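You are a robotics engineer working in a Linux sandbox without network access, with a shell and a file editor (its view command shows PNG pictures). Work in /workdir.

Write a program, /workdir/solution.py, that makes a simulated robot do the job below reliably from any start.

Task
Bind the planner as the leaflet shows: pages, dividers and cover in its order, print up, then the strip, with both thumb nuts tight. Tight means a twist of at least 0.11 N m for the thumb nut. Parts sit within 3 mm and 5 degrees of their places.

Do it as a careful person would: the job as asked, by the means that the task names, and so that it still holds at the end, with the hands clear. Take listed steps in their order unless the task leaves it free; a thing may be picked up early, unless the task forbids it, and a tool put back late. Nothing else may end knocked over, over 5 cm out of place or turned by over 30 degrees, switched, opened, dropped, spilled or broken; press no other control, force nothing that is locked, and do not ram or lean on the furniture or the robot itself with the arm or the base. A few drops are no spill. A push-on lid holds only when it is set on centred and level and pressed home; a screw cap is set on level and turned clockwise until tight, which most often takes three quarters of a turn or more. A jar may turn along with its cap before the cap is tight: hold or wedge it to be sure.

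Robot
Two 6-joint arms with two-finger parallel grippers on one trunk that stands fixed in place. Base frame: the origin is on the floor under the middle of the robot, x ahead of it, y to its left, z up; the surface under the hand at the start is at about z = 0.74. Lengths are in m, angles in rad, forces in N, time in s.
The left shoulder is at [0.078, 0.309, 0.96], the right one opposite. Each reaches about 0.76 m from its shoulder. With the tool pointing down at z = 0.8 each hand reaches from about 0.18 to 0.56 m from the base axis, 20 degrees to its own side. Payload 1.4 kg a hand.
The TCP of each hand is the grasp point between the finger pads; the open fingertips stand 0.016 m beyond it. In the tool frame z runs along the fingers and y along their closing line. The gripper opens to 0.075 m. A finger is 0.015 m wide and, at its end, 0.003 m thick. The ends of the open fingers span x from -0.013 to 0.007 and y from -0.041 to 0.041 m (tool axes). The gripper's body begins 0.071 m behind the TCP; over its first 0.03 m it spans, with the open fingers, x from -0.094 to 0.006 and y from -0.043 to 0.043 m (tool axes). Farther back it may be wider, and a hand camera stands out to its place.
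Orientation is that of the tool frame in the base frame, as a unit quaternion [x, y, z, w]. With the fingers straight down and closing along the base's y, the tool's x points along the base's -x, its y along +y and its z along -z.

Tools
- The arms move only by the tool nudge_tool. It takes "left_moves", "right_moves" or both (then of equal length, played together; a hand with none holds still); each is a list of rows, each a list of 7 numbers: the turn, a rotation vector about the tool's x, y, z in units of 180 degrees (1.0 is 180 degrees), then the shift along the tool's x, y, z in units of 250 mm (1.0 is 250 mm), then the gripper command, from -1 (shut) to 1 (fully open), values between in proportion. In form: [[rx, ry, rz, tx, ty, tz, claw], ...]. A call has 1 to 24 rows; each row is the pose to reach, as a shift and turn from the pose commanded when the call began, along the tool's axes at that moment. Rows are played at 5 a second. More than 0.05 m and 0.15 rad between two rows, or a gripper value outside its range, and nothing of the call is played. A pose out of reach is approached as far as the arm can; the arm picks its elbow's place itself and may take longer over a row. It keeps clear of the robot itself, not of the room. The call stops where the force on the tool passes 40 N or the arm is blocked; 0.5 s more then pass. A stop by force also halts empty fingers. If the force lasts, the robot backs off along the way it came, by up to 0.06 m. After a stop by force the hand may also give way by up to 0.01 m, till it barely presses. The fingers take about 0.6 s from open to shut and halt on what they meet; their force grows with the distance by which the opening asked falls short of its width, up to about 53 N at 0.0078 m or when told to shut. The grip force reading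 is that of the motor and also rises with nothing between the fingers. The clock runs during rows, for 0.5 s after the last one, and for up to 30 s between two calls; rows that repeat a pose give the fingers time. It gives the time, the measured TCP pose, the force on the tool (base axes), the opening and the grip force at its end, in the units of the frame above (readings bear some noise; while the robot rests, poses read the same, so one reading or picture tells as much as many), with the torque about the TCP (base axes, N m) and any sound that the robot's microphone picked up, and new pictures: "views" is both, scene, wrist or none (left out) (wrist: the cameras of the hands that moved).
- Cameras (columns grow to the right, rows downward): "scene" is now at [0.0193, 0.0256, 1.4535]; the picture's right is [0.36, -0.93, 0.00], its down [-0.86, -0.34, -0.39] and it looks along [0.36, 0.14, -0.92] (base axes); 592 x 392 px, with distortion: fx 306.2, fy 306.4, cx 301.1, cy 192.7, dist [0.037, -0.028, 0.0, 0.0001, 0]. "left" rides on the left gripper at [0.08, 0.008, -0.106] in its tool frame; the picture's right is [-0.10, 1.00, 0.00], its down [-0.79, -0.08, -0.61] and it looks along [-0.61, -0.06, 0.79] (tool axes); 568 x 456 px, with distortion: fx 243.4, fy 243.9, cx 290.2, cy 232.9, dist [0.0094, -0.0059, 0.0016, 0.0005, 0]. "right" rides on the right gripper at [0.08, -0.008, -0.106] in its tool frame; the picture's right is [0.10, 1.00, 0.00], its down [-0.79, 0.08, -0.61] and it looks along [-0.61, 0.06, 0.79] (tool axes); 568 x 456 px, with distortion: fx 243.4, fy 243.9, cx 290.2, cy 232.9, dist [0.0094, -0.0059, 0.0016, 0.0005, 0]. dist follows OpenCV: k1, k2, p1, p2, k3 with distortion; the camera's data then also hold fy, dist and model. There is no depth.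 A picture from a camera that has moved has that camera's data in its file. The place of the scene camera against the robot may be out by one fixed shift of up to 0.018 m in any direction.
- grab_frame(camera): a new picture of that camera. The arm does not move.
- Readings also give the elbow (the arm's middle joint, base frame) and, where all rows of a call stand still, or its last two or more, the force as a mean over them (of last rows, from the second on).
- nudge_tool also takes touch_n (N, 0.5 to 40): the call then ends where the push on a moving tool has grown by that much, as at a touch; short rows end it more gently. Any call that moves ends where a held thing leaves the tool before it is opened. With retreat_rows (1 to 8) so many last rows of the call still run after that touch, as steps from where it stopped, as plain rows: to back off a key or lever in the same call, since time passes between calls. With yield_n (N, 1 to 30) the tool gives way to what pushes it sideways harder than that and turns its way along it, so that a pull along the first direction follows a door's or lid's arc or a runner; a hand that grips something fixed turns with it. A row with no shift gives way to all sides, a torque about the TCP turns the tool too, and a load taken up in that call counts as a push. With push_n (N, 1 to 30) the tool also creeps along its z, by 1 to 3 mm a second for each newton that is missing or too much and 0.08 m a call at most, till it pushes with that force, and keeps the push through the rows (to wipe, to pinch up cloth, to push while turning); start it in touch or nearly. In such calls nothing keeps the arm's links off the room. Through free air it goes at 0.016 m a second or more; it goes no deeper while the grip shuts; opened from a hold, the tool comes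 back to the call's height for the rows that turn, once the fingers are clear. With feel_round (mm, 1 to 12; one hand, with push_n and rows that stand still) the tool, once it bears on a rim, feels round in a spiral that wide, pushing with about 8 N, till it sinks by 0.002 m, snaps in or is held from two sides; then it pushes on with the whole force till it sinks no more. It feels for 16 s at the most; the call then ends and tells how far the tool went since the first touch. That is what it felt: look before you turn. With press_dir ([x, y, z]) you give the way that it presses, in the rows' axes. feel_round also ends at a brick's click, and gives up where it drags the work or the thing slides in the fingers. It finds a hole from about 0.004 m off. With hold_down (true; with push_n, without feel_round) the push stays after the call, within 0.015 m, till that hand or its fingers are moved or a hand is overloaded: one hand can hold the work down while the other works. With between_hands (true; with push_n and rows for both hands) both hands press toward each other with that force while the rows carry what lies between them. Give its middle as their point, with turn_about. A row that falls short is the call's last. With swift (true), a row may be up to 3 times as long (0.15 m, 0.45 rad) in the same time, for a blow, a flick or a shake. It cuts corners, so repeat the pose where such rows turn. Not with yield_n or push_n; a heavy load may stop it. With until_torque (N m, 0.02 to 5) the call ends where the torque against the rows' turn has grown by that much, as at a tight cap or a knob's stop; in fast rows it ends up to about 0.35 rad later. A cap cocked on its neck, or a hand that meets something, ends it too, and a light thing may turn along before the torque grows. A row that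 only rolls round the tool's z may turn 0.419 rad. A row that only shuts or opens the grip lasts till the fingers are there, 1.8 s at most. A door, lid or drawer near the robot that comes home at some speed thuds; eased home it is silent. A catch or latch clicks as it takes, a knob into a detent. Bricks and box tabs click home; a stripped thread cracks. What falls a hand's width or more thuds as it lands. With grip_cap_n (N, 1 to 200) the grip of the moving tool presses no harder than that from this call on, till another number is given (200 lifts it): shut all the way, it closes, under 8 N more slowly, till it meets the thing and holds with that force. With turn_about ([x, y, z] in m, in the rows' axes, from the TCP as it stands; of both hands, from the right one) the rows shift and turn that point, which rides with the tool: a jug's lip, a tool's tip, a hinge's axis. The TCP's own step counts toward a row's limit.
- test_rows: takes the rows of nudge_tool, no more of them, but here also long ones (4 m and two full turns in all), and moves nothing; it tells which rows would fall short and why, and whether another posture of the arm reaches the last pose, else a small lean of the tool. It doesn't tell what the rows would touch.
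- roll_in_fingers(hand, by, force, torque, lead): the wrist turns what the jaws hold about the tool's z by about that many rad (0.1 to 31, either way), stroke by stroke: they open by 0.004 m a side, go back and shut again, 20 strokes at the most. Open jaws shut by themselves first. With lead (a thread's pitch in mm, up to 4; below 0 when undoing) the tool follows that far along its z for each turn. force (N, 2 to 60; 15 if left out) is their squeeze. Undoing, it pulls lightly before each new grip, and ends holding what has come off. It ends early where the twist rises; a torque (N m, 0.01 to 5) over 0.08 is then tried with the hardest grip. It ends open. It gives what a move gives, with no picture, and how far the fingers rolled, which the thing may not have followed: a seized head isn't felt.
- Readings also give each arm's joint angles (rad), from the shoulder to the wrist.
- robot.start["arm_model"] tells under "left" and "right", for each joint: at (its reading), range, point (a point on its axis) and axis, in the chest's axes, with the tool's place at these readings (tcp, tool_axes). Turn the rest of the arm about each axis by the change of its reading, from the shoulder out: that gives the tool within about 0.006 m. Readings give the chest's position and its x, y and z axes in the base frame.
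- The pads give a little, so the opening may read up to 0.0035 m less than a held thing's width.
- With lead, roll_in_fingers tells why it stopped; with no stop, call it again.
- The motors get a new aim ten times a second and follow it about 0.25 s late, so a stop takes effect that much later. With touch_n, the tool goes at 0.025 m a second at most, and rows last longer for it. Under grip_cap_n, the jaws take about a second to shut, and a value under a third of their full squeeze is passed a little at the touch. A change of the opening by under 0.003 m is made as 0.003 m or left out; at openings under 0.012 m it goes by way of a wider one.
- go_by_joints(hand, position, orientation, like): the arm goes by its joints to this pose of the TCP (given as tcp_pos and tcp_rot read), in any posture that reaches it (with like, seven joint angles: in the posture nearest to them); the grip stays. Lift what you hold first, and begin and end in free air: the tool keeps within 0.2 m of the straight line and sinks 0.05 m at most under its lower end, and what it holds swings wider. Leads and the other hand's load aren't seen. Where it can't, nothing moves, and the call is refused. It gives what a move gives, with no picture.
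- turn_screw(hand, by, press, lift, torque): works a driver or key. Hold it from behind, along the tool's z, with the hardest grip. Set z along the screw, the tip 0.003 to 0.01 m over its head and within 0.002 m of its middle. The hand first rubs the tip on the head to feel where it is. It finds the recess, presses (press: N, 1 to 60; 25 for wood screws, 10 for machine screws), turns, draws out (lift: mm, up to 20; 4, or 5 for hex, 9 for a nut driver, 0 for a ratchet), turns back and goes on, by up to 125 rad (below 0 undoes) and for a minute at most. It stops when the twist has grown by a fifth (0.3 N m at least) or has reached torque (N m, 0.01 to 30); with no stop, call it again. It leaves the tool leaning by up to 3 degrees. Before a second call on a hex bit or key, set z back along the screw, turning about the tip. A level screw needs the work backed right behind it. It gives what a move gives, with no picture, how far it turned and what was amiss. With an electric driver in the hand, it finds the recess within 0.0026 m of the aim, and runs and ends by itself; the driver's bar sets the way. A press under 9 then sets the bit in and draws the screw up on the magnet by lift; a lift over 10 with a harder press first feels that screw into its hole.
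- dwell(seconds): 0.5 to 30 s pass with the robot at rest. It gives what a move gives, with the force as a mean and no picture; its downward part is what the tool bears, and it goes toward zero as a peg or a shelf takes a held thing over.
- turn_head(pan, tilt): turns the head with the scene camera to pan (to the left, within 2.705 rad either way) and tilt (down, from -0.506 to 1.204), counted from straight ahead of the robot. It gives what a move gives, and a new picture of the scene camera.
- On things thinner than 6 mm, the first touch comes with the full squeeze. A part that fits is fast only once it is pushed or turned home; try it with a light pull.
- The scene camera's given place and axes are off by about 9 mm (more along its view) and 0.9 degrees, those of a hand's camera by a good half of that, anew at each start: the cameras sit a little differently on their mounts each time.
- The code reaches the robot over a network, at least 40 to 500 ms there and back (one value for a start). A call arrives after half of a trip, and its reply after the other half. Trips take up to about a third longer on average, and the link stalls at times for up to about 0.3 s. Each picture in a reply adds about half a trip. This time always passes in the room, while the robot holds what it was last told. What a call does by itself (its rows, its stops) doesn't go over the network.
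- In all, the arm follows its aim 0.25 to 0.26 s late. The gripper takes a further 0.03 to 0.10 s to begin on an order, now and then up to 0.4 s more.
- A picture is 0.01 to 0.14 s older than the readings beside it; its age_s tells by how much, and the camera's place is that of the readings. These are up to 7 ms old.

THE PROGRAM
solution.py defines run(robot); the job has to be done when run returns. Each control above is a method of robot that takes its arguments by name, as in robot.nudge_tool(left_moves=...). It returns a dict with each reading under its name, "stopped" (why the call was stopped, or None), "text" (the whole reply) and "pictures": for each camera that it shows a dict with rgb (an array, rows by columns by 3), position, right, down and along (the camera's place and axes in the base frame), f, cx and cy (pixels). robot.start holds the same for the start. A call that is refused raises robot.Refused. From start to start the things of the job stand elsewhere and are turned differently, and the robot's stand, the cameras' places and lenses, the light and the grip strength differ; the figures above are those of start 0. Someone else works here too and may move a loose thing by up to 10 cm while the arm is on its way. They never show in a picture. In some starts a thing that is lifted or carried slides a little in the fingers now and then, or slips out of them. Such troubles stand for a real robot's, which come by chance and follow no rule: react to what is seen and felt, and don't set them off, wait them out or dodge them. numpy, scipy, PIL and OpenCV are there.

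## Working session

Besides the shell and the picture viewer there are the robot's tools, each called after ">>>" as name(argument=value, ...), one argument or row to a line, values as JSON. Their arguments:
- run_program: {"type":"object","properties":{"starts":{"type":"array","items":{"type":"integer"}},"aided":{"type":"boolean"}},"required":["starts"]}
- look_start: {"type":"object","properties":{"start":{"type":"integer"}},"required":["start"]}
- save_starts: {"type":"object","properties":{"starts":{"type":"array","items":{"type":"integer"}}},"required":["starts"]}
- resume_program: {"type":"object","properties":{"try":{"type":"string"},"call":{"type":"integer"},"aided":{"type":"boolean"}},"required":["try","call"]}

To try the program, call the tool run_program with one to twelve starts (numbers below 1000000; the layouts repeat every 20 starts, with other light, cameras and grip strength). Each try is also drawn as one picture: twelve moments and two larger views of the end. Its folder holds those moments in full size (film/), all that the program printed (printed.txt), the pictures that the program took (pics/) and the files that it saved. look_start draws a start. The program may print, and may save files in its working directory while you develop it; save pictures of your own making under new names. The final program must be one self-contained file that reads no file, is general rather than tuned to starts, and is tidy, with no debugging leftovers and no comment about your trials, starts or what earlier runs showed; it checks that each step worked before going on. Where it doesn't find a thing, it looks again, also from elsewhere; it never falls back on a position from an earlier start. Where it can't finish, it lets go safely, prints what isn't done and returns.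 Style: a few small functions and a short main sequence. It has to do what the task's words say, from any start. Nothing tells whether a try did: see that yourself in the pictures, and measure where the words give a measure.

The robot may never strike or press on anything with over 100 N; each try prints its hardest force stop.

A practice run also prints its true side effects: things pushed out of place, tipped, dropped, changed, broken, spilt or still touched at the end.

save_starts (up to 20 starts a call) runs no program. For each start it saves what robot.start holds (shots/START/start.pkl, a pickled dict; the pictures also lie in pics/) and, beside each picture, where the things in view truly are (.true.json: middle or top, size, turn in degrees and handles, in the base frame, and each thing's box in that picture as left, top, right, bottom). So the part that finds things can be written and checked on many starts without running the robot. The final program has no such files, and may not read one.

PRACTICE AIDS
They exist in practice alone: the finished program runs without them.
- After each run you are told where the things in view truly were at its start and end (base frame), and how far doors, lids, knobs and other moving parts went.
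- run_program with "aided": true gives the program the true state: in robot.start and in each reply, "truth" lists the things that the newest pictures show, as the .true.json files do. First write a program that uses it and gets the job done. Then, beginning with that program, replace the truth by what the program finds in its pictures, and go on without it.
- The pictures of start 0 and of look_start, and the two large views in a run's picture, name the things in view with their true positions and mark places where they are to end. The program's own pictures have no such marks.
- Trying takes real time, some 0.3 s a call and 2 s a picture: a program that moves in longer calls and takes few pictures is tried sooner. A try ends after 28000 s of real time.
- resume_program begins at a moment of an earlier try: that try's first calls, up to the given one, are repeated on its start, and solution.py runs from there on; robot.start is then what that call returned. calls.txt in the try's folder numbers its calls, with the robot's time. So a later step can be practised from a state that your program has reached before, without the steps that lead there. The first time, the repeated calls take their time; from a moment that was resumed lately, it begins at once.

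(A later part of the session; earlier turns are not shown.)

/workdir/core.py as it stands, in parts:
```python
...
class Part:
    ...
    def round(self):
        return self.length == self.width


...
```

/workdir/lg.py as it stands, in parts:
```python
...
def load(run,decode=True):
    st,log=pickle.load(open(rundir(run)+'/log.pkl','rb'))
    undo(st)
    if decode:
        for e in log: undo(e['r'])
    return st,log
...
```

```bash
cd /workdir; cat devwrap.py; cat build.py
```

```text
import sys as _sys, pickle as _pickle, traceback as _tb, time as _time
np.set_printoptions(precision=4, suppress=True, linewidth=170)
LOG = []
def _strip(r):
    r = dict(r)
    if r.get('pictures'):
        r['pictures'] = {c: dict(p, rgb=cv2.imencode('.png', p['rgb'])[1]) for c, p in r['pictures'].items()}
    return r
def _state(b):
    return dict(arms=[dict({k: v for k, v in vars(a).items() if k not in ('robot', 'chain', 'reply', 'load')}, held=None if a.load is None else (b.bound[:1] + b.sheets + b.nuts).index(a.load)) for a in b.arms],
                parts=[vars(p) for p in b.bound[:1] + b.sheets + b.nuts], trays=[vars(t) for t in b.trays], vacant=b.vacant)
def note(tag, **kw):
    if 'bench' in kw: kw['bench'] = _state(kw['bench'])
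    LOG.append(dict(call='note', tag=tag, kw=_pickle.loads(_pickle.dumps(kw)), r={}))
def restore(robot, st):
    st0 = dict(robot.start); pics = {}
    for side in ('left', 'right'):
        r = robot.grab_frame(camera=side); pics[side] = r['pictures'][side]
    st0['pictures'] = pics
    if 'arm_model' not in st0: print('no arm_model', list(st0))
    robot.start = st0
    b = Bench(robot)
    for a, d in zip(b.arms, st['arms']):
        for k in ('offsets', 'base', 'white', 'eye', 'trim'): setattr(a, k, d.get(k, getattr(a, k)))
        a.claw = min(OPEN, a.opening)
        if d.get('held') is not None: a.load, a.grasp, a.claw = (b.bound[:1] + b.sheets + b.nuts)[d['held']], d['grasp'], 0.0
    for p, d in zip(b.bound[:1] + b.sheets + b.nuts, st['parts']): vars(p).update(d)
    b.bound += [p for p in b.sheets if p.on_posts]
    b.trays = [Part(**t) for t in st['trays']]; b.vacant = st['vacant']
    return b
class _Proxy:
    def __init__(s, robot):
        s._r = robot; s.start = robot.start; s.Refused = robot.Refused; s.truth = {}
        s._see(robot.start)
    def _see(s, r):
        for t in r.get('truth') or []:
            s.truth[t['name']] = t
    def __getattr__(s, name):
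        f = getattr(s._r, name)
        def call(**kw):
            try:
                r = f(**kw)
            except s.Refused as e:
                LOG.append(dict(call=name, kw=kw, r={}, refused=str(e))); raise
            s._see(r)
            LOG.append(dict(call=name, kw=kw, r=_strip(r)))
            return r
        return call
def logged(main):
    def run(robot):
        t0 = _time.process_time()
        try:
            main(_Proxy(robot))
        except Exception:
            _e = _sys.exc_info(); print(" > ".join(f"{f.name}:{f.lineno}" for f in _tb.extract_tb(_e[2])[1:]), repr(_e[1]))
        print('calls', sum(e['call'] != 'note' for e in LOG), 'cpu %.0f' % (_time.process_time() - t0))
        if type(robot).__name__ != 'Replay':
            _pickle.dump((_strip(robot.start), LOG), open('log.pkl', 'wb'))
    return run
def true_pose(t):
    return flat(t['centre'][0], t['centre'][1], t['foot_top_z'][1], np.radians(t['yaw']))
_look = Arm.look
def _noted_look(self):
    p = _look(self)
    LOG[-1]['view'] = dict(pose=p.pose, white=self.white, hand=self.hand, opening=self.opening, side=self.side)
    return p
Arm.look = _noted_look
def tell(robot, tag, arm=None):
    r = robot.grab_frame(camera=arm.side if arm else 'scene')
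    print(tag, ' | '.join('%s %s %s yaw %d tilt %d' % (t['name'][-5:], t['centre'][:2], t['foot_top_z'], t['yaw'], t['tilt']) for t in r['truth']
                     if ('nut' in t['name'] and t['centre'][2] > 0.77) or 'strip' in t['name']),
          *([np.round(arm.reply[arm.side + '_wrist_force'], 1), np.round(arm.reply[arm.side + '_torque'], 2), 'z %.1f' % (arm.hand[2, 3] * 1e3), 'j6 %.2f' % arm.joints[5]] if arm else []))
def say(tag, r):
    print(tag, r['stopped'], '|', ' '.join(l for l in r['text'].split('\n') if not l.startswith(('left_', 'right_', 'chest', 'head')))[:420])
import glob,sys,re
src=''.join(open(f).read() for f in sorted(glob.glob('/workdir/src/*.py')))
open('/workdir/core.py','w').write(src+'\n\ndef note(tag, **kw): pass\n')
if len(sys.argv)>1:
    if sys.argv[1]=='final': open('/workdir/solution.py','w').write(re.sub(r'(?m)^ *note\(.*\n','',src))
    else: open('/workdir/solution.py','w').write(src+'\n\n'+open('/workdir/devwrap.py').read()+'\n\n'+''.join(open(f).read() for f in sys.argv[1:] if f!='dev')+'\n\nrun = logged(run)\n')
```

```bash
cd /workdir; cat np_.py t42.py t40.py st.py dry.py; ls; ls runs 2>/dev/null | tail -20
```

```text
from rp import *
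import pickle
D=pickle.load(open('nutpics.pkl','rb'))
def mk(d):
    run,i,p,v,notes,truth=d
    p=dict(p); 
    if p['rgb'].ndim<3: p['rgb']=cv2.imdecode(p['rgb'],1)
    q=Picture(p,v['pose'],v['white'])
    for c in (finger_corners(1,v['opening']),finger_corners(-1,v['opening']),PALM): q.hide(apply(v['hand'],c))
    q.notes=notes; q.hand=v['hand']; q.truth=truth; q.tag=f'{run[-2:]} #{i}'
    return q
def get(d,tag,name=None):
    return next((f['kw'] for f in d[4] if f['tag']==tag and (name is None or f['kw']['name']==name)),None)
NUT=Part("thumb nut", "brass", NUT_HEIGHT, 0.02, 0.02, NUT_RADIUS, 0.0)
STRIP=Part("strip", "wood", 0.005, width=0.018, hole_y=0.0,on_posts=True)
# strokes: turned, stop, torque, force, true rel yaw and strip yaw
import lg,sys,numpy as np
for run in sys.argv[1:]:
    st,log=lg.load(run,False); rows=[]; last=None; prev=None
    for i,e in enumerate(log):
        if e['call']=='nudge_tool' and e['kw'].get('until_torque'): last=e
        if e.get('tag')=='twist':
            s=[k[:-6] for k in last['kw'] if k.endswith('_moves')][0]; r=last['r']
            T=next((f['r']['truth'] for f in log[i:] if f['r'].get('pictures') and any(t['name']=='binding strip' for t in f['r'].get('truth') or [])),[])
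            S=[t for t in T if t['name']=='binding strip']
            h=r[s+'_tcp_pos']; N=sorted([t for t in T if 'nut' in t['name']],key=lambda t:np.hypot(t['centre'][0]-h[0],t['centre'][1]-h[1]))
            if not S or not N: continue
            n=N[0]; rel=(n['yaw']-S[0]['yaw'])%360
            d=((prev[0]-rel+20)%360-20,(prev[1]-S[0]['yaw']+60)%360-60) if prev else (0,0); prev=(rel,S[0]['yaw'])
            if last['kw']['push_n']>20 or abs(d[1])>8: rows.append('%s%.0f a%.1f %s T%.2f F%.0f n%.0f p%.0f z%.0f'%('F' if last['kw']['push_n']>20 else 'r',e['kw']['turned'],e['kw']['angle'],'STOP' if 'torque' in (r['stopped'] or '') else '-',r[s+'_torque'][2],r[s+'_wrist_force'][2],d[0],d[1],n['foot_top_z'][0]*1e3-700))
    print(run[-2:],' | '.join(rows)); print()
# attempts per sheet / nut
import lg,sys,numpy as np
for run in sys.argv[1:]:
    st,log=lg.load(run,False); out=[]; name=None; prev=None
    for e in log:
        t=e.get('tag')
        if t=='load': name=e['kw']['name']
        if t=='misses' and name!='thumb nut':
            m=e['kw']['misses']*1e3
            if prev is not None and 0<prev<6 and m[:,2].max()<0.3: out.append(('+' if m[:,2].max()<-3 else 'x%.1f'%m[:,2].max())+(name[0]+name.split()[-1][0] if m[:,2].max()>=-3 else ''))
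            prev=m[:,2].max()
        if t=='pull': out.append('N+' if not(e['kw']['share']>.5 and e['kw']['stayed']<e['kw']['hung']) else 'Nx')
    print(run[-2:],' '.join(out))
# python3 st.py RUN CALL -> e_state.py with STATE (last note('state') at or before CALL)
import sys,lg,pickle,base64
st,log=lg.load(sys.argv[1],False); n=0; S=None
for e in log:
    if e['call']!='note': n+=1
    elif e['tag']=='state':
        print('state at',n,sum(p['on_posts'] for p in e['kw']['bench']['parts']))
        if len(sys.argv)>2 and n<=int(sys.argv[2]): S=e['kw']['bench']
if S: open('e_state.py','w').write('import base64\nSTATE=_pickle.loads(base64.b64decode(%r))\n'%base64.b64encode(pickle.dumps(S)))
# offline dry run of the planning for layouts: python3 dry.py 0 1 2
from t13 import *
out=[]
def fake_shift(bench,part,goal):
    m,a,g=best_hold(part,holds(bench,part,part.pose,False),goal)
    if a is None: raise Trouble('no way')
    out.append('%s%.2f>'%(a.side[0],a.ease(raised(part.pose,-grasp_depth(bench,part))@g))); part.pose=goal
core.shift=fake_shift
for s in map(int,sys.argv[1:]):
    out.clear()
    try: b=bench_of(s)
    except KeyError as e: print(s,'missing',e); continue
    try:
        W=work_pose(b); top=b.top()
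        if W is not top.pose: hold_for(b,top,W,False); fake_shift(b,top,W)
        out.append('W(%.2f %.2f %.0f) '%(*W[:2,3],np.degrees(yaw_of(W))))
        for p in b.sheets+b.nuts:
            g=over_posts(b,p)
            if p.round: fake_shift(b,p,stopover(b,p,g,True))
            a,gr=hold_for(b,p,g,True)
            out.append('%s%.2f '%(a.side[0],min(a.ease(a.placing(p,g,gr)),a.ease(raised(p.pose,-grasp_depth(b,p))@gr))))
            p.on_posts=True
            if p.round: out.append(str(max([len(stroke_for(b,a,g[:3,3]-(.01,0,.011),f)) for f in (0,1)] for a in b.arms))+' ')
            else: b.vacant.append(p.pose); p.pose=raised(g,b.level(b.top())-POST_TOP); b.bound.append(p)
    except (Missing,Trouble) as e: out.append('FAIL %s'%e)
    print('%2d'%s,''.join(out).replace('0.','.'),flush=True)
__pycache__
an1.py
an2.py
an3.py
an4.py
an4b.py
an5.py
an6.py
body.pkl
build.py
cal.pkl
core.py
core_old.py
dev.py
devwrap.py
dry.py
ds.py
e1.py
e10.py
e11.py
e12.py
e13.py
e14.py
e2.py
e3.py
e4.py
e5.py
e6.py
e6b.py
e7.py
e8.py
e9.py
e_state.py
kin.py
lg.py
np_.py
nutpics.pkl
nv.py
o46.txt
pics
pv.py
rp.py
runs
shots
solution.py
src
src_018
src_031
src_034
src_037
st.py
start0
t1.py
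t10.py
t11.py
t12.py
t13.py
t14.py
t15.py
t16.py
t17.py
t18.py
t19.py
t2.py
t20.py
t21.py
t22.py
t23.py
t24.py
t25.py
t26.py
t27.py
t28.py
t29.py
t3.py
t30.py
t31.py
t32.py
t33.py
t34.py
t35.py
t36.py
t37.py
t38.py
t39.py
t4.py
t40.py
t41.py
t42.py
t43.py
t44.py
t45.py
t46.py
t47.py
t48.py
t49.py
t5.py
t6.py
t7.py
t8.py
t9.py
tr.py
v
view.py
vis.py
029_start17
030_start17
031_start17
032_start17
033_start17
034_start17
035_start17
036_start0
037_start20
037_start21
037_start23
037_start24
037_start26
037_start27
037_start29
037_start31
037_start32
037_start34
037_start36
037_start39
```

```bash
cd /workdir; python3 t42.py 037_start20 037_start27 037_start29 037_start31 037_start32 037_start36 037_start39; python3 t40.py 037_start20 037_start21 037_start27 037_start29 037_start31 037_start32 037_start34 037_start36 037_start39; cat tr.py; tail -30 runs/037_start27/printed.txt | cut -c1-400
```

```text
20 F5 a1.2 - T0.03 F23 n64 p0 z84 | F7 a1.2 - T0.01 F28 n63 p1 z84 | F8 a1.3 - T0.03 F30 n70 p0 z84 | F9 a1.3 - T0.00 F31 n79 p0 z84 | F11 a1.3 - T0.00 F28 n71 p1 z83 | F12 a1.3 - T0.01 F31 n79 p0 z83 | F13 a1.3 - T0.03 F29 n68 p1 z83 | F14 a1.3 - T0.06 F28 n74 p0 z83 | F16 a1.3 - T0.09 F22 n74 p0 z83 | F17 a1.4 STOP T-0.05 F2 n64 p-1 z83 | F18 a1.3 STOP T-0.03 F2 n57 p-1 z83 | F36 a1.4 - T0.06 F28 n82 p0 z80 | F37 a1.4 STOP T-0.12 F3 n48 p0 z80 | F38 a1.4 STOP T-0.10 F2 n62 p-1 z80 | F39 a1.5 STOP T-0.08 F3 n42 p-1 z80

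27 F36 a1.4 - T0.06 F24 n79 p1 z80 | F38 a1.4 - T0.12 F25 n72 p0 z80 | F39 a1.3 - T0.08 F24 n58 p1 z80 | F40 a1.3 - T0.10 F28 n56 p1 z80 | F42 a1.3 - T0.07 F29 n57 p1 z80 | F42 a1.3 STOP T-0.08 F4 n16 p-1 z80 | F43 a1.3 STOP T-0.02 F2 n1 p6 z80 | F36 a1.1 - T0.11 F24 n62 p0 z80 | F37 a1.1 - T0.09 F27 n60 p1 z80 | F38 a1.1 - T0.13 F25 n61 p0 z80 | F39 a1.1 - T0.17 F25 n59 p1 z80 | F40 a1.2 - T0.23 F26 n61 p1 z80 | F42 a1.2 - T0.27 F25 n60 p1 z79 | F42 a1.2 STOP T-0.10 F4 n22 p-3 z79 | F43 a1.1 STOP T-0.15 F4 n-2 p17 z79 | F44 a1.5 STOP T-0.14 F3 n308 p12 z80

29 F37 a2.0 - T0.13 F26 n108 p0 z80 | F39 a2.0 - T0.17 F26 n112 p1 z80 | F40 a2.0 STOP T-0.12 F6 n56 p0 z80 | F41 a1.9 STOP T-0.14 F7 n32 p10 z80 | F39 a2.0 STOP T-0.12 F5 n60 p0 z80 | F41 a2.0 STOP T0.01 F6 n91 p1 z80 | F43 a2.0 STOP T-0.09 F3 n258 p8 z79

31 r1 a1.0 STOP T0.00 F3 n41 p-34 z85 | r1 a1.0 - T0.03 F12 n57 p-38 z85 | F37 a0.8 - T0.18 F29 n42 p0 z80 | F38 a0.8 - T0.25 F28 n43 p1 z80 | F38 a0.8 - T0.23 F27 n40 p0 z80 | F39 a0.8 - T0.27 F26 n30 p0 z80 | F40 a0.8 STOP T-0.08 F4 n19 p6 z80 | F41 a0.8 - T0.24 F26 n0 p30 z80 | F41 a0.7 STOP T-0.17 F3 n-1 p21 z80 | F42 a0.7 STOP T0.02 F5 n1 p4 z80 | F39 a2.0 - T0.18 F26 n108 p0 z80 | F41 a2.0 - T0.29 F26 n108 p3 z79 | F43 a2.0 STOP T-0.12 F-1 n48 p3 z79 | F43 a2.0 STOP T-0.11 F5 n0 p16 z79 | F43 a1.2 STOP T-0.14 F4 n280 p26 z80

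32 F37 a2.0 - T0.14 F27 n113 p0 z80 | F38 a2.0 STOP T-0.11 F1 n73 p-2 z80 | F40 a2.0 - T0.20 F27 n111 p1 z80 | F41 a2.0 STOP T-0.08 F3 n21 p0 z80 | F42 a2.0 STOP T-0.15 F3 n49 p0 z79 | r1 a1.0 - T0.03 F14 n47 p-48 z84 | F37 a2.0 - T0.12 F28 n115 p0 z80 | F39 a2.0 - T0.10 F28 n116 p0 z80 | F41 a2.0 STOP T0.15 F5 n95 p4 z79 | F43 a2.0 - T0.43 F28 n50 p5 z79 | F43 a2.0 STOP T-0.15 F4 n0 p2 z79 | F44 a2.0 STOP T-0.19 F5 n0 p3 z79 | F42 a1.8 STOP T-0.13 F4 n212 p1 z79

36 F37 a2.0 - T0.12 F28 n116 p0 z80 | F39 a2.0 - T0.13 F27 n101 p0 z80 | F41 a2.0 - T0.11 F31 n99 p1 z80 | F43 a2.0 - T0.41 F25 n59 p9 z79 | F43 a2.0 STOP T-0.15 F3 n-1 p4 z79 | F44 a2.0 STOP T-0.10 F4 n1 p9 z79 | F40 a2.0 - T0.17 F27 n108 p1 z80 | F41 a1.9 STOP T-0.12 F4 n64 p0 z80 | F42 a1.9 STOP T-0.11 F0 n61 p-1 z79 | F44 a2.0 STOP T-0.12 F4 n44 p2 z79

39 F37 a2.0 - T0.13 F27 n109 p0 z80 | F39 a2.0 - T0.13 F29 n110 p0 z80 | F41 a2.0 - T0.19 F28 n103 p1 z80 | F43 a1.9 - T0.38 F27 n48 p35 z80 | F43 a2.0 STOP T-0.14 F5 n0 p16 z80 | F44 a2.0 STOP T-0.02 F5 n-2 p23 z80

20 x-1.7gp x-1.9gp x-2.0gp + + + + + + + + N+ N+
21 + + + + + + + + Nx Nx Nx Nx Nx Nx Nx Nx Nx Nx Nx Nx Nx Nx Nx
27 + + + + + + + + Nx N+ N+
29 + + + + + + + x0.0ss x-2.1ss + Nx N+ N+
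31 + + + + + + + + Nx Nx N+ Nx N+
32 + + + + + + + + N+ Nx N+
34 + + + x-2.6yd x-2.5yd x-2.7yd x-2.3yd x-2.1yd x-2.1yd x-2.5yd x-2.4yd x-2.2yd x-2.3yd x-2.2yd x-1.9yd x-2.0yd x-2.3yd x-2.2yd x-2.5yd x-2.3yd x-2.3yd
36 + + x-0.5gd + + + + + + x-0.1ss + N+ N+
39 + + + + + + + + Nx N+
# trace of a run: python3 tr.py RUN [from_call [to_call]] [tags]
import sys,lg,numpy as np
from core import *
np.set_printoptions(precision=1, suppress=True, linewidth=200)
def P(p): return '(%.0f %.0f %.1f %.0fd)'%(p[0,3]*1e3,p[1,3]*1e3,(p[2,3]-.74)*1e3,np.degrees(yaw_of(p)))
def fmt(k,v):
    if k in('bench','eye','hand'): return ''
    if isinstance(v,np.ndarray): return f'{k}='+(P(v) if v.shape==(4,4) else ' '.join('%.1f'%x for x in v.ravel()*1e3))
    if isinstance(v,list): return f'{k}='+' '.join(P(x) if isinstance(x,np.ndarray) else '%.2f'%x[0] if isinstance(x,tuple) else str(x) for x in v[:4])
    if isinstance(v,(float,np.floating)): return f'{k}=%.3g'%v
    return f'{v}' if k in('name','side') else f'{k}={v}'
def trace(run,a=0,b=10**6,tags=None):
    st,log=lg.load(run,False); n=0; npic=0
    for e in log:
        if e['call']!='note':
            n+=1; r=e['r']; npic+=len(r.get('pictures') or {})
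            if a<=n<=b and 'torque' not in (r.get('stopped') or '') and (r.get('stopped') or e.get('refused') or 'out of reach' in r.get('text','') or e['call'] not in('nudge_tool','grab_frame','go_by_joints')):
                print(n,e['call'],'!!',r.get('stopped'),e.get('refused',''),r.get('text','')[:200].replace('\n',' '))
        elif a<=n<=b and (e['tag'] in tags if tags else e['tag'] not in('cal',)):
            extra=''
            if e['tag'] in('twist','seton'):
                i=next(k for k,f in enumerate(log) if f is e)
                T=next((f['r']['truth'] for f in (log[i:] if e['tag']=='twist' else log[i::-1]) if f['r'].get('pictures') and f['r'].get('truth')),[])
                S=[t for t in T if t['name']=='binding strip']
                extra=' || '+' '.join('%s z%.0f rel %.0f'%(t['centre'][:2],t['foot_top_z'][0]*1e3,(t['yaw']-S[0]['yaw'])%360) for t in T if 'nut' in t['name'] and t['centre'][2]>.77 and S)+(' strip %.0f'%S[0]['yaw'] if S else '')
            print(f'{n}#{npic-1}',e['tag'],' '.join(fmt(k,v) for k,v in e['kw'].items())+extra)
if __name__=='__main__':
    nums=[int(x) for x in sys.argv[2:] if x.isdigit()]; tags=[x for x in sys.argv[2:] if not x.isdigit()]
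    trace(sys.argv[1],*nums,tags=tags)
Trying again: could not make out the thumb nut.
Trying again: could not get the fingers round the thumb nut.
Trying again: could not make out the thumb nut.
The planner is bound and both thumb nuts are tight.
calls 991 cpu 329
```

```bash
cd /workdir; cat > t50.py <<'EOF'
import lg,sys,collections,numpy as np
R=collections.defaultdict(list)
for run in sys.argv[1:]:
    st,log=lg.load(run,False); name=None; last=None
    for e in log:
        if e.get('tag')=='gripped': R[e['kw']['name'].split()[-1]].append(round(e['kw']['opening']*1e3,1))
for k,v in R.items(): print(k,sorted(collections.Counter(v).items()))
EOF
python3 t50.py $(ls runs | grep ^037); ls shots/3/pics; cat view.py
```

```text
cover [(0.0, 1), (55.0, 1), (55.1, 2), (55.2, 3), (55.3, 3), (55.4, 13), (55.5, 2), (55.6, 2)]
pages [(55.0, 1), (55.2, 1), (55.4, 13), (55.5, 13), (55.6, 7), (55.7, 1)]
divider [(55.1, 6), (55.2, 11), (55.3, 2), (55.4, 17), (55.5, 5)]
strip [(0.0, 1), (17.1, 2), (17.2, 1), (17.3, 5), (17.4, 1), (17.5, 1)]
nut [(18.5, 1), (18.6, 7), (18.7, 3), (18.8, 10), (18.9, 12), (19.0, 4), (21.9, 1)]
000_left.json
000_left.png
000_left.true.json
000_right.json
000_right.png
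000_right.true.json
000_scene.json
000_scene.png
000_scene.true.json
import sys, cv2, numpy as np
def crop(path, box, s, out):
    im=cv2.imread(path)
    if box: im=im[box[1]:box[3], box[0]:box[2]]
    cv2.imwrite(out, cv2.resize(im,None,fx=s,fy=s,interpolation=cv2.INTER_CUBIC))
def mont(paths, cols, out, s=1, box=None):
    ims=[cv2.imread(p) if isinstance(p,str) else p for p in paths]
    if box: ims=[i[box[1]:box[3], box[0]:box[2]] for i in ims]
    ims=[cv2.resize(i,None,fx=s,fy=s,interpolation=cv2.INTER_CUBIC if s>1 else cv2.INTER_AREA) for i in ims]
    h=max(i.shape[0] for i in ims); w=max(i.shape[1] for i in ims)
    rows=(len(ims)+cols-1)//cols
    M=np.zeros((rows*h,cols*w,3),np.uint8)
    for k,i in enumerate(ims):
        M[k//cols*h:k//cols*h+i.shape[0], k%cols*w:k%cols*w+i.shape[1]]=i
    cv2.imwrite(out,M)
```

```bash
cd /workdir; python3 tr.py 037_start23 hints inspect grasp gripped trouble | tail -22 | cut -c1-200; cat pv.py; cat t13.py | head -40
```

```text
157#60 inspect yellow pages left hint=(469 279 20.3 3d) found=(468 280 20.2 3d)
168#65 grasp yellow pages miss=0.3 0.1 -8.0 depth=0.009
169#65 gripped yellow pages opening=0.055
187#72 inspect yellow divider right hint=(441 -84 13.8 0d) found=(442 -85 15.5 0d)
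198#77 grasp yellow divider miss=-0.3 0.6 -5.5 depth=0.006
200#77 gripped yellow divider opening=0.0552
219#84 inspect pink pages left hint=(460 458 21.2 3d) found=(459 458 20.8 3d)
231#89 grasp pink pages miss=-0.5 0.7 -9.4 depth=0.009
233#89 gripped pink pages opening=0.0554
252#96 inspect pink divider right hint=(444 -173 14.0 0d) found=(443 -174 14.6 0d)
263#101 grasp pink divider miss=0.3 -0.1 -6.2 depth=0.006
265#101 gripped pink divider opening=0.0552
281#107 inspect front cover left hint=(615 378 14.1 -87d) found=(615 378 15.1 -87d)
288#110 grasp front cover miss=-0.5 -1.0 -6.0 depth=0.006
290#110 gripped front cover opening=0.055
291 nudge_tool !! stopped in row 4 (left hand): the held thing left the tool; the commanded pose is now the measured one  t: 851.5 left_tcp_pos: [0.6127, 0.405, 0.8167] left_tcp_rot: [0.691, 0.715, 0.
292#110 trouble lost hold of the front cover
296#111 inspect front cover left hint=(617 378 14.4 -87d) found=(615 377 16.8 -87d)
303#114 grasp front cover miss=-0.5 -1.8 -6.2 depth=0.006
305#114 gripped front cover opening=0
305#114 trouble lost hold of the front cover
309#115 inspect front cover left hint=(612 377 15.1 -87d) found=(640 376 15.5 -89d)
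# python3 pv.py RUN:idx RUN:idx ... -> v/b.png
import sys,lg
from view import mont
ims=[]; cache={}
for a in sys.argv[1:]:
    run,idx=a.split(':')
    if run not in cache: cache[run]=lg.pics(lg.load(run,False)[1])
    for i in idx.split(','): t,c,p=cache[run][int(i)]; ims.append(lg.lab(f'{run} #{i} {c}',p))
mont(ims,4 if len(ims)>6 else 3,'v/b.png',.75 if len(ims)>6 else 1)
from core import *; import pickle,json,time,core,sys
np.set_printoptions(precision=3, suppress=True, linewidth=180)
class R:
    Refused=ValueError
    def go_by_joints(s,**k): raise ValueError
def names(b):
    d={'planner back cover':b.bound[0],'planner front cover':b.sheets[6],'binding strip':b.sheets[7]}
    for p in b.blocks: d[p.name.replace('pages','page block')]=p
    for p in b.dividers: d[p.name]=p
    return d
def bench_of(s):
    rb=R(); rb.start=pickle.load(open(f'shots/{s}/start.pkl','rb'))
    T=[t for c in ('scene','left','right') for t in json.load(open(f'shots/{s}/pics/000_{c}.true.json'))['things']]; tr={t['name']:t for t in T}
    b=Bench(rb)
    for n,p in names(b).items():
        t=tr[n]; p.pose=flat(*t['centre'][:2],t['foot_top_z'][0]+p.thick,np.radians(t['yaw']))
    N={tuple(t['centre']) for t in T if t['name']=='thumb nut'}
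    b.nuts=b.nuts[:len(N)]
    for p,c in zip(b.nuts,N): p.pose=flat(c[0],c[1],c[2]+.007,0)
    for parts in (b.blocks, b.dividers):
        x, y, yaw = np.median([(*part.pose[:2, 3], yaw_of(part.pose)) for part in parts], 0)
        b.trays.append(Part("tray", "grey", 0.012, 0.3, 0.28, pose=flat(x, y, RAILS, yaw) @ frame((0.056, 0, 0))))
    return b
if __name__=='__main__':
  for s in range(int(sys.argv[1]),20,2):
    try: b=bench_of(s)
    except KeyError as e: print(s,'missing',e); continue
    t0=time.time(); W=work_pose(b); top=b.top()
    o=''
    for p in b.sheets:
        m,a,g=best_hold(p,holds(b,p,p.pose,True),over_posts(b,p,W))
        o+=' --     ' if a is None else ' %s%.2f%s/%.0f'%(a.side[0],m,'+' if abs(yaw_of(g@pointing(0)))<1 else '-',np.degrees(tilt_of(g)))
    m,a,g=best_hold(top,holds(b,top,top.pose,False),W)
    print('%2d %.0fs'%(s,time.time()-t0),W[:2,3],'%4.0f'%np.degrees(yaw_of(W)),'clr %.3f'%clearance(b,top,W),'move %.2f'%m,o,[len(holds(b,n,n.pose,True)) for n in b.nuts],flush=True)
```

```bash
cd /workdir; rm -f v/b.png; python3 pv.py 037_start23:107,110,115; python3 - <<'EOF'
import json
for c in ('scene','left'):
    for t in json.load(open(f'/workdir/shots/3/pics/000_{c}.true.json'))['things']:
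        if any(k in t['name'] for k in ('tray','front','strip','pink page')): print(c,{k:t[k] for k in t if k in('name','centre','size','yaw')})
EOF
```

```text
scene {'name': 'pink page block', 'centre': [0.458, 0.456, 0.756], 'size': [0.15, 0.056, 0.008], 'yaw': 3.0}
scene {'name': 'planner front cover', 'centre': [0.612, 0.376, 0.753], 'size': [0.15, 0.056, 0.002], 'yaw': -87.0}
scene {'name': 'binding strip', 'centre': [0.595, -0.225, 0.754], 'size': [0.15, 0.018, 0.005], 'yaw': -90.0}
scene {'name': 'brown divider tray', 'centre': [0.5, -0.175, 0.746], 'size': [0.28, 0.3, 0.012], 'yaw': -90.0}
scene {'name': 'grey page tray', 'centre': [0.518, 0.371, 0.746], 'size': [0.28, 0.3, 0.012], 'yaw': -87.0}
left {'name': 'pink page block', 'centre': [0.458, 0.456, 0.756], 'size': [0.15, 0.056, 0.008], 'yaw': 3.0}
left {'name': 'planner front cover', 'centre': [0.612, 0.376, 0.753], 'size': [0.15, 0.056, 0.002], 'yaw': -87.0}
left {'name': 'binding strip', 'centre': [0.595, -0.225, 0.754], 'size': [0.15, 0.018, 0.005], 'yaw': -90.0}
left {'name': 'brown divider tray', 'centre': [0.5, -0.175, 0.746], 'size': [0.28, 0.3, 0.012], 'yaw': -90.0}
left {'name': 'grey page tray', 'centre': [0.518, 0.371, 0.746], 'size': [0.28, 0.3, 0.012], 'yaw': -87.0}
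```

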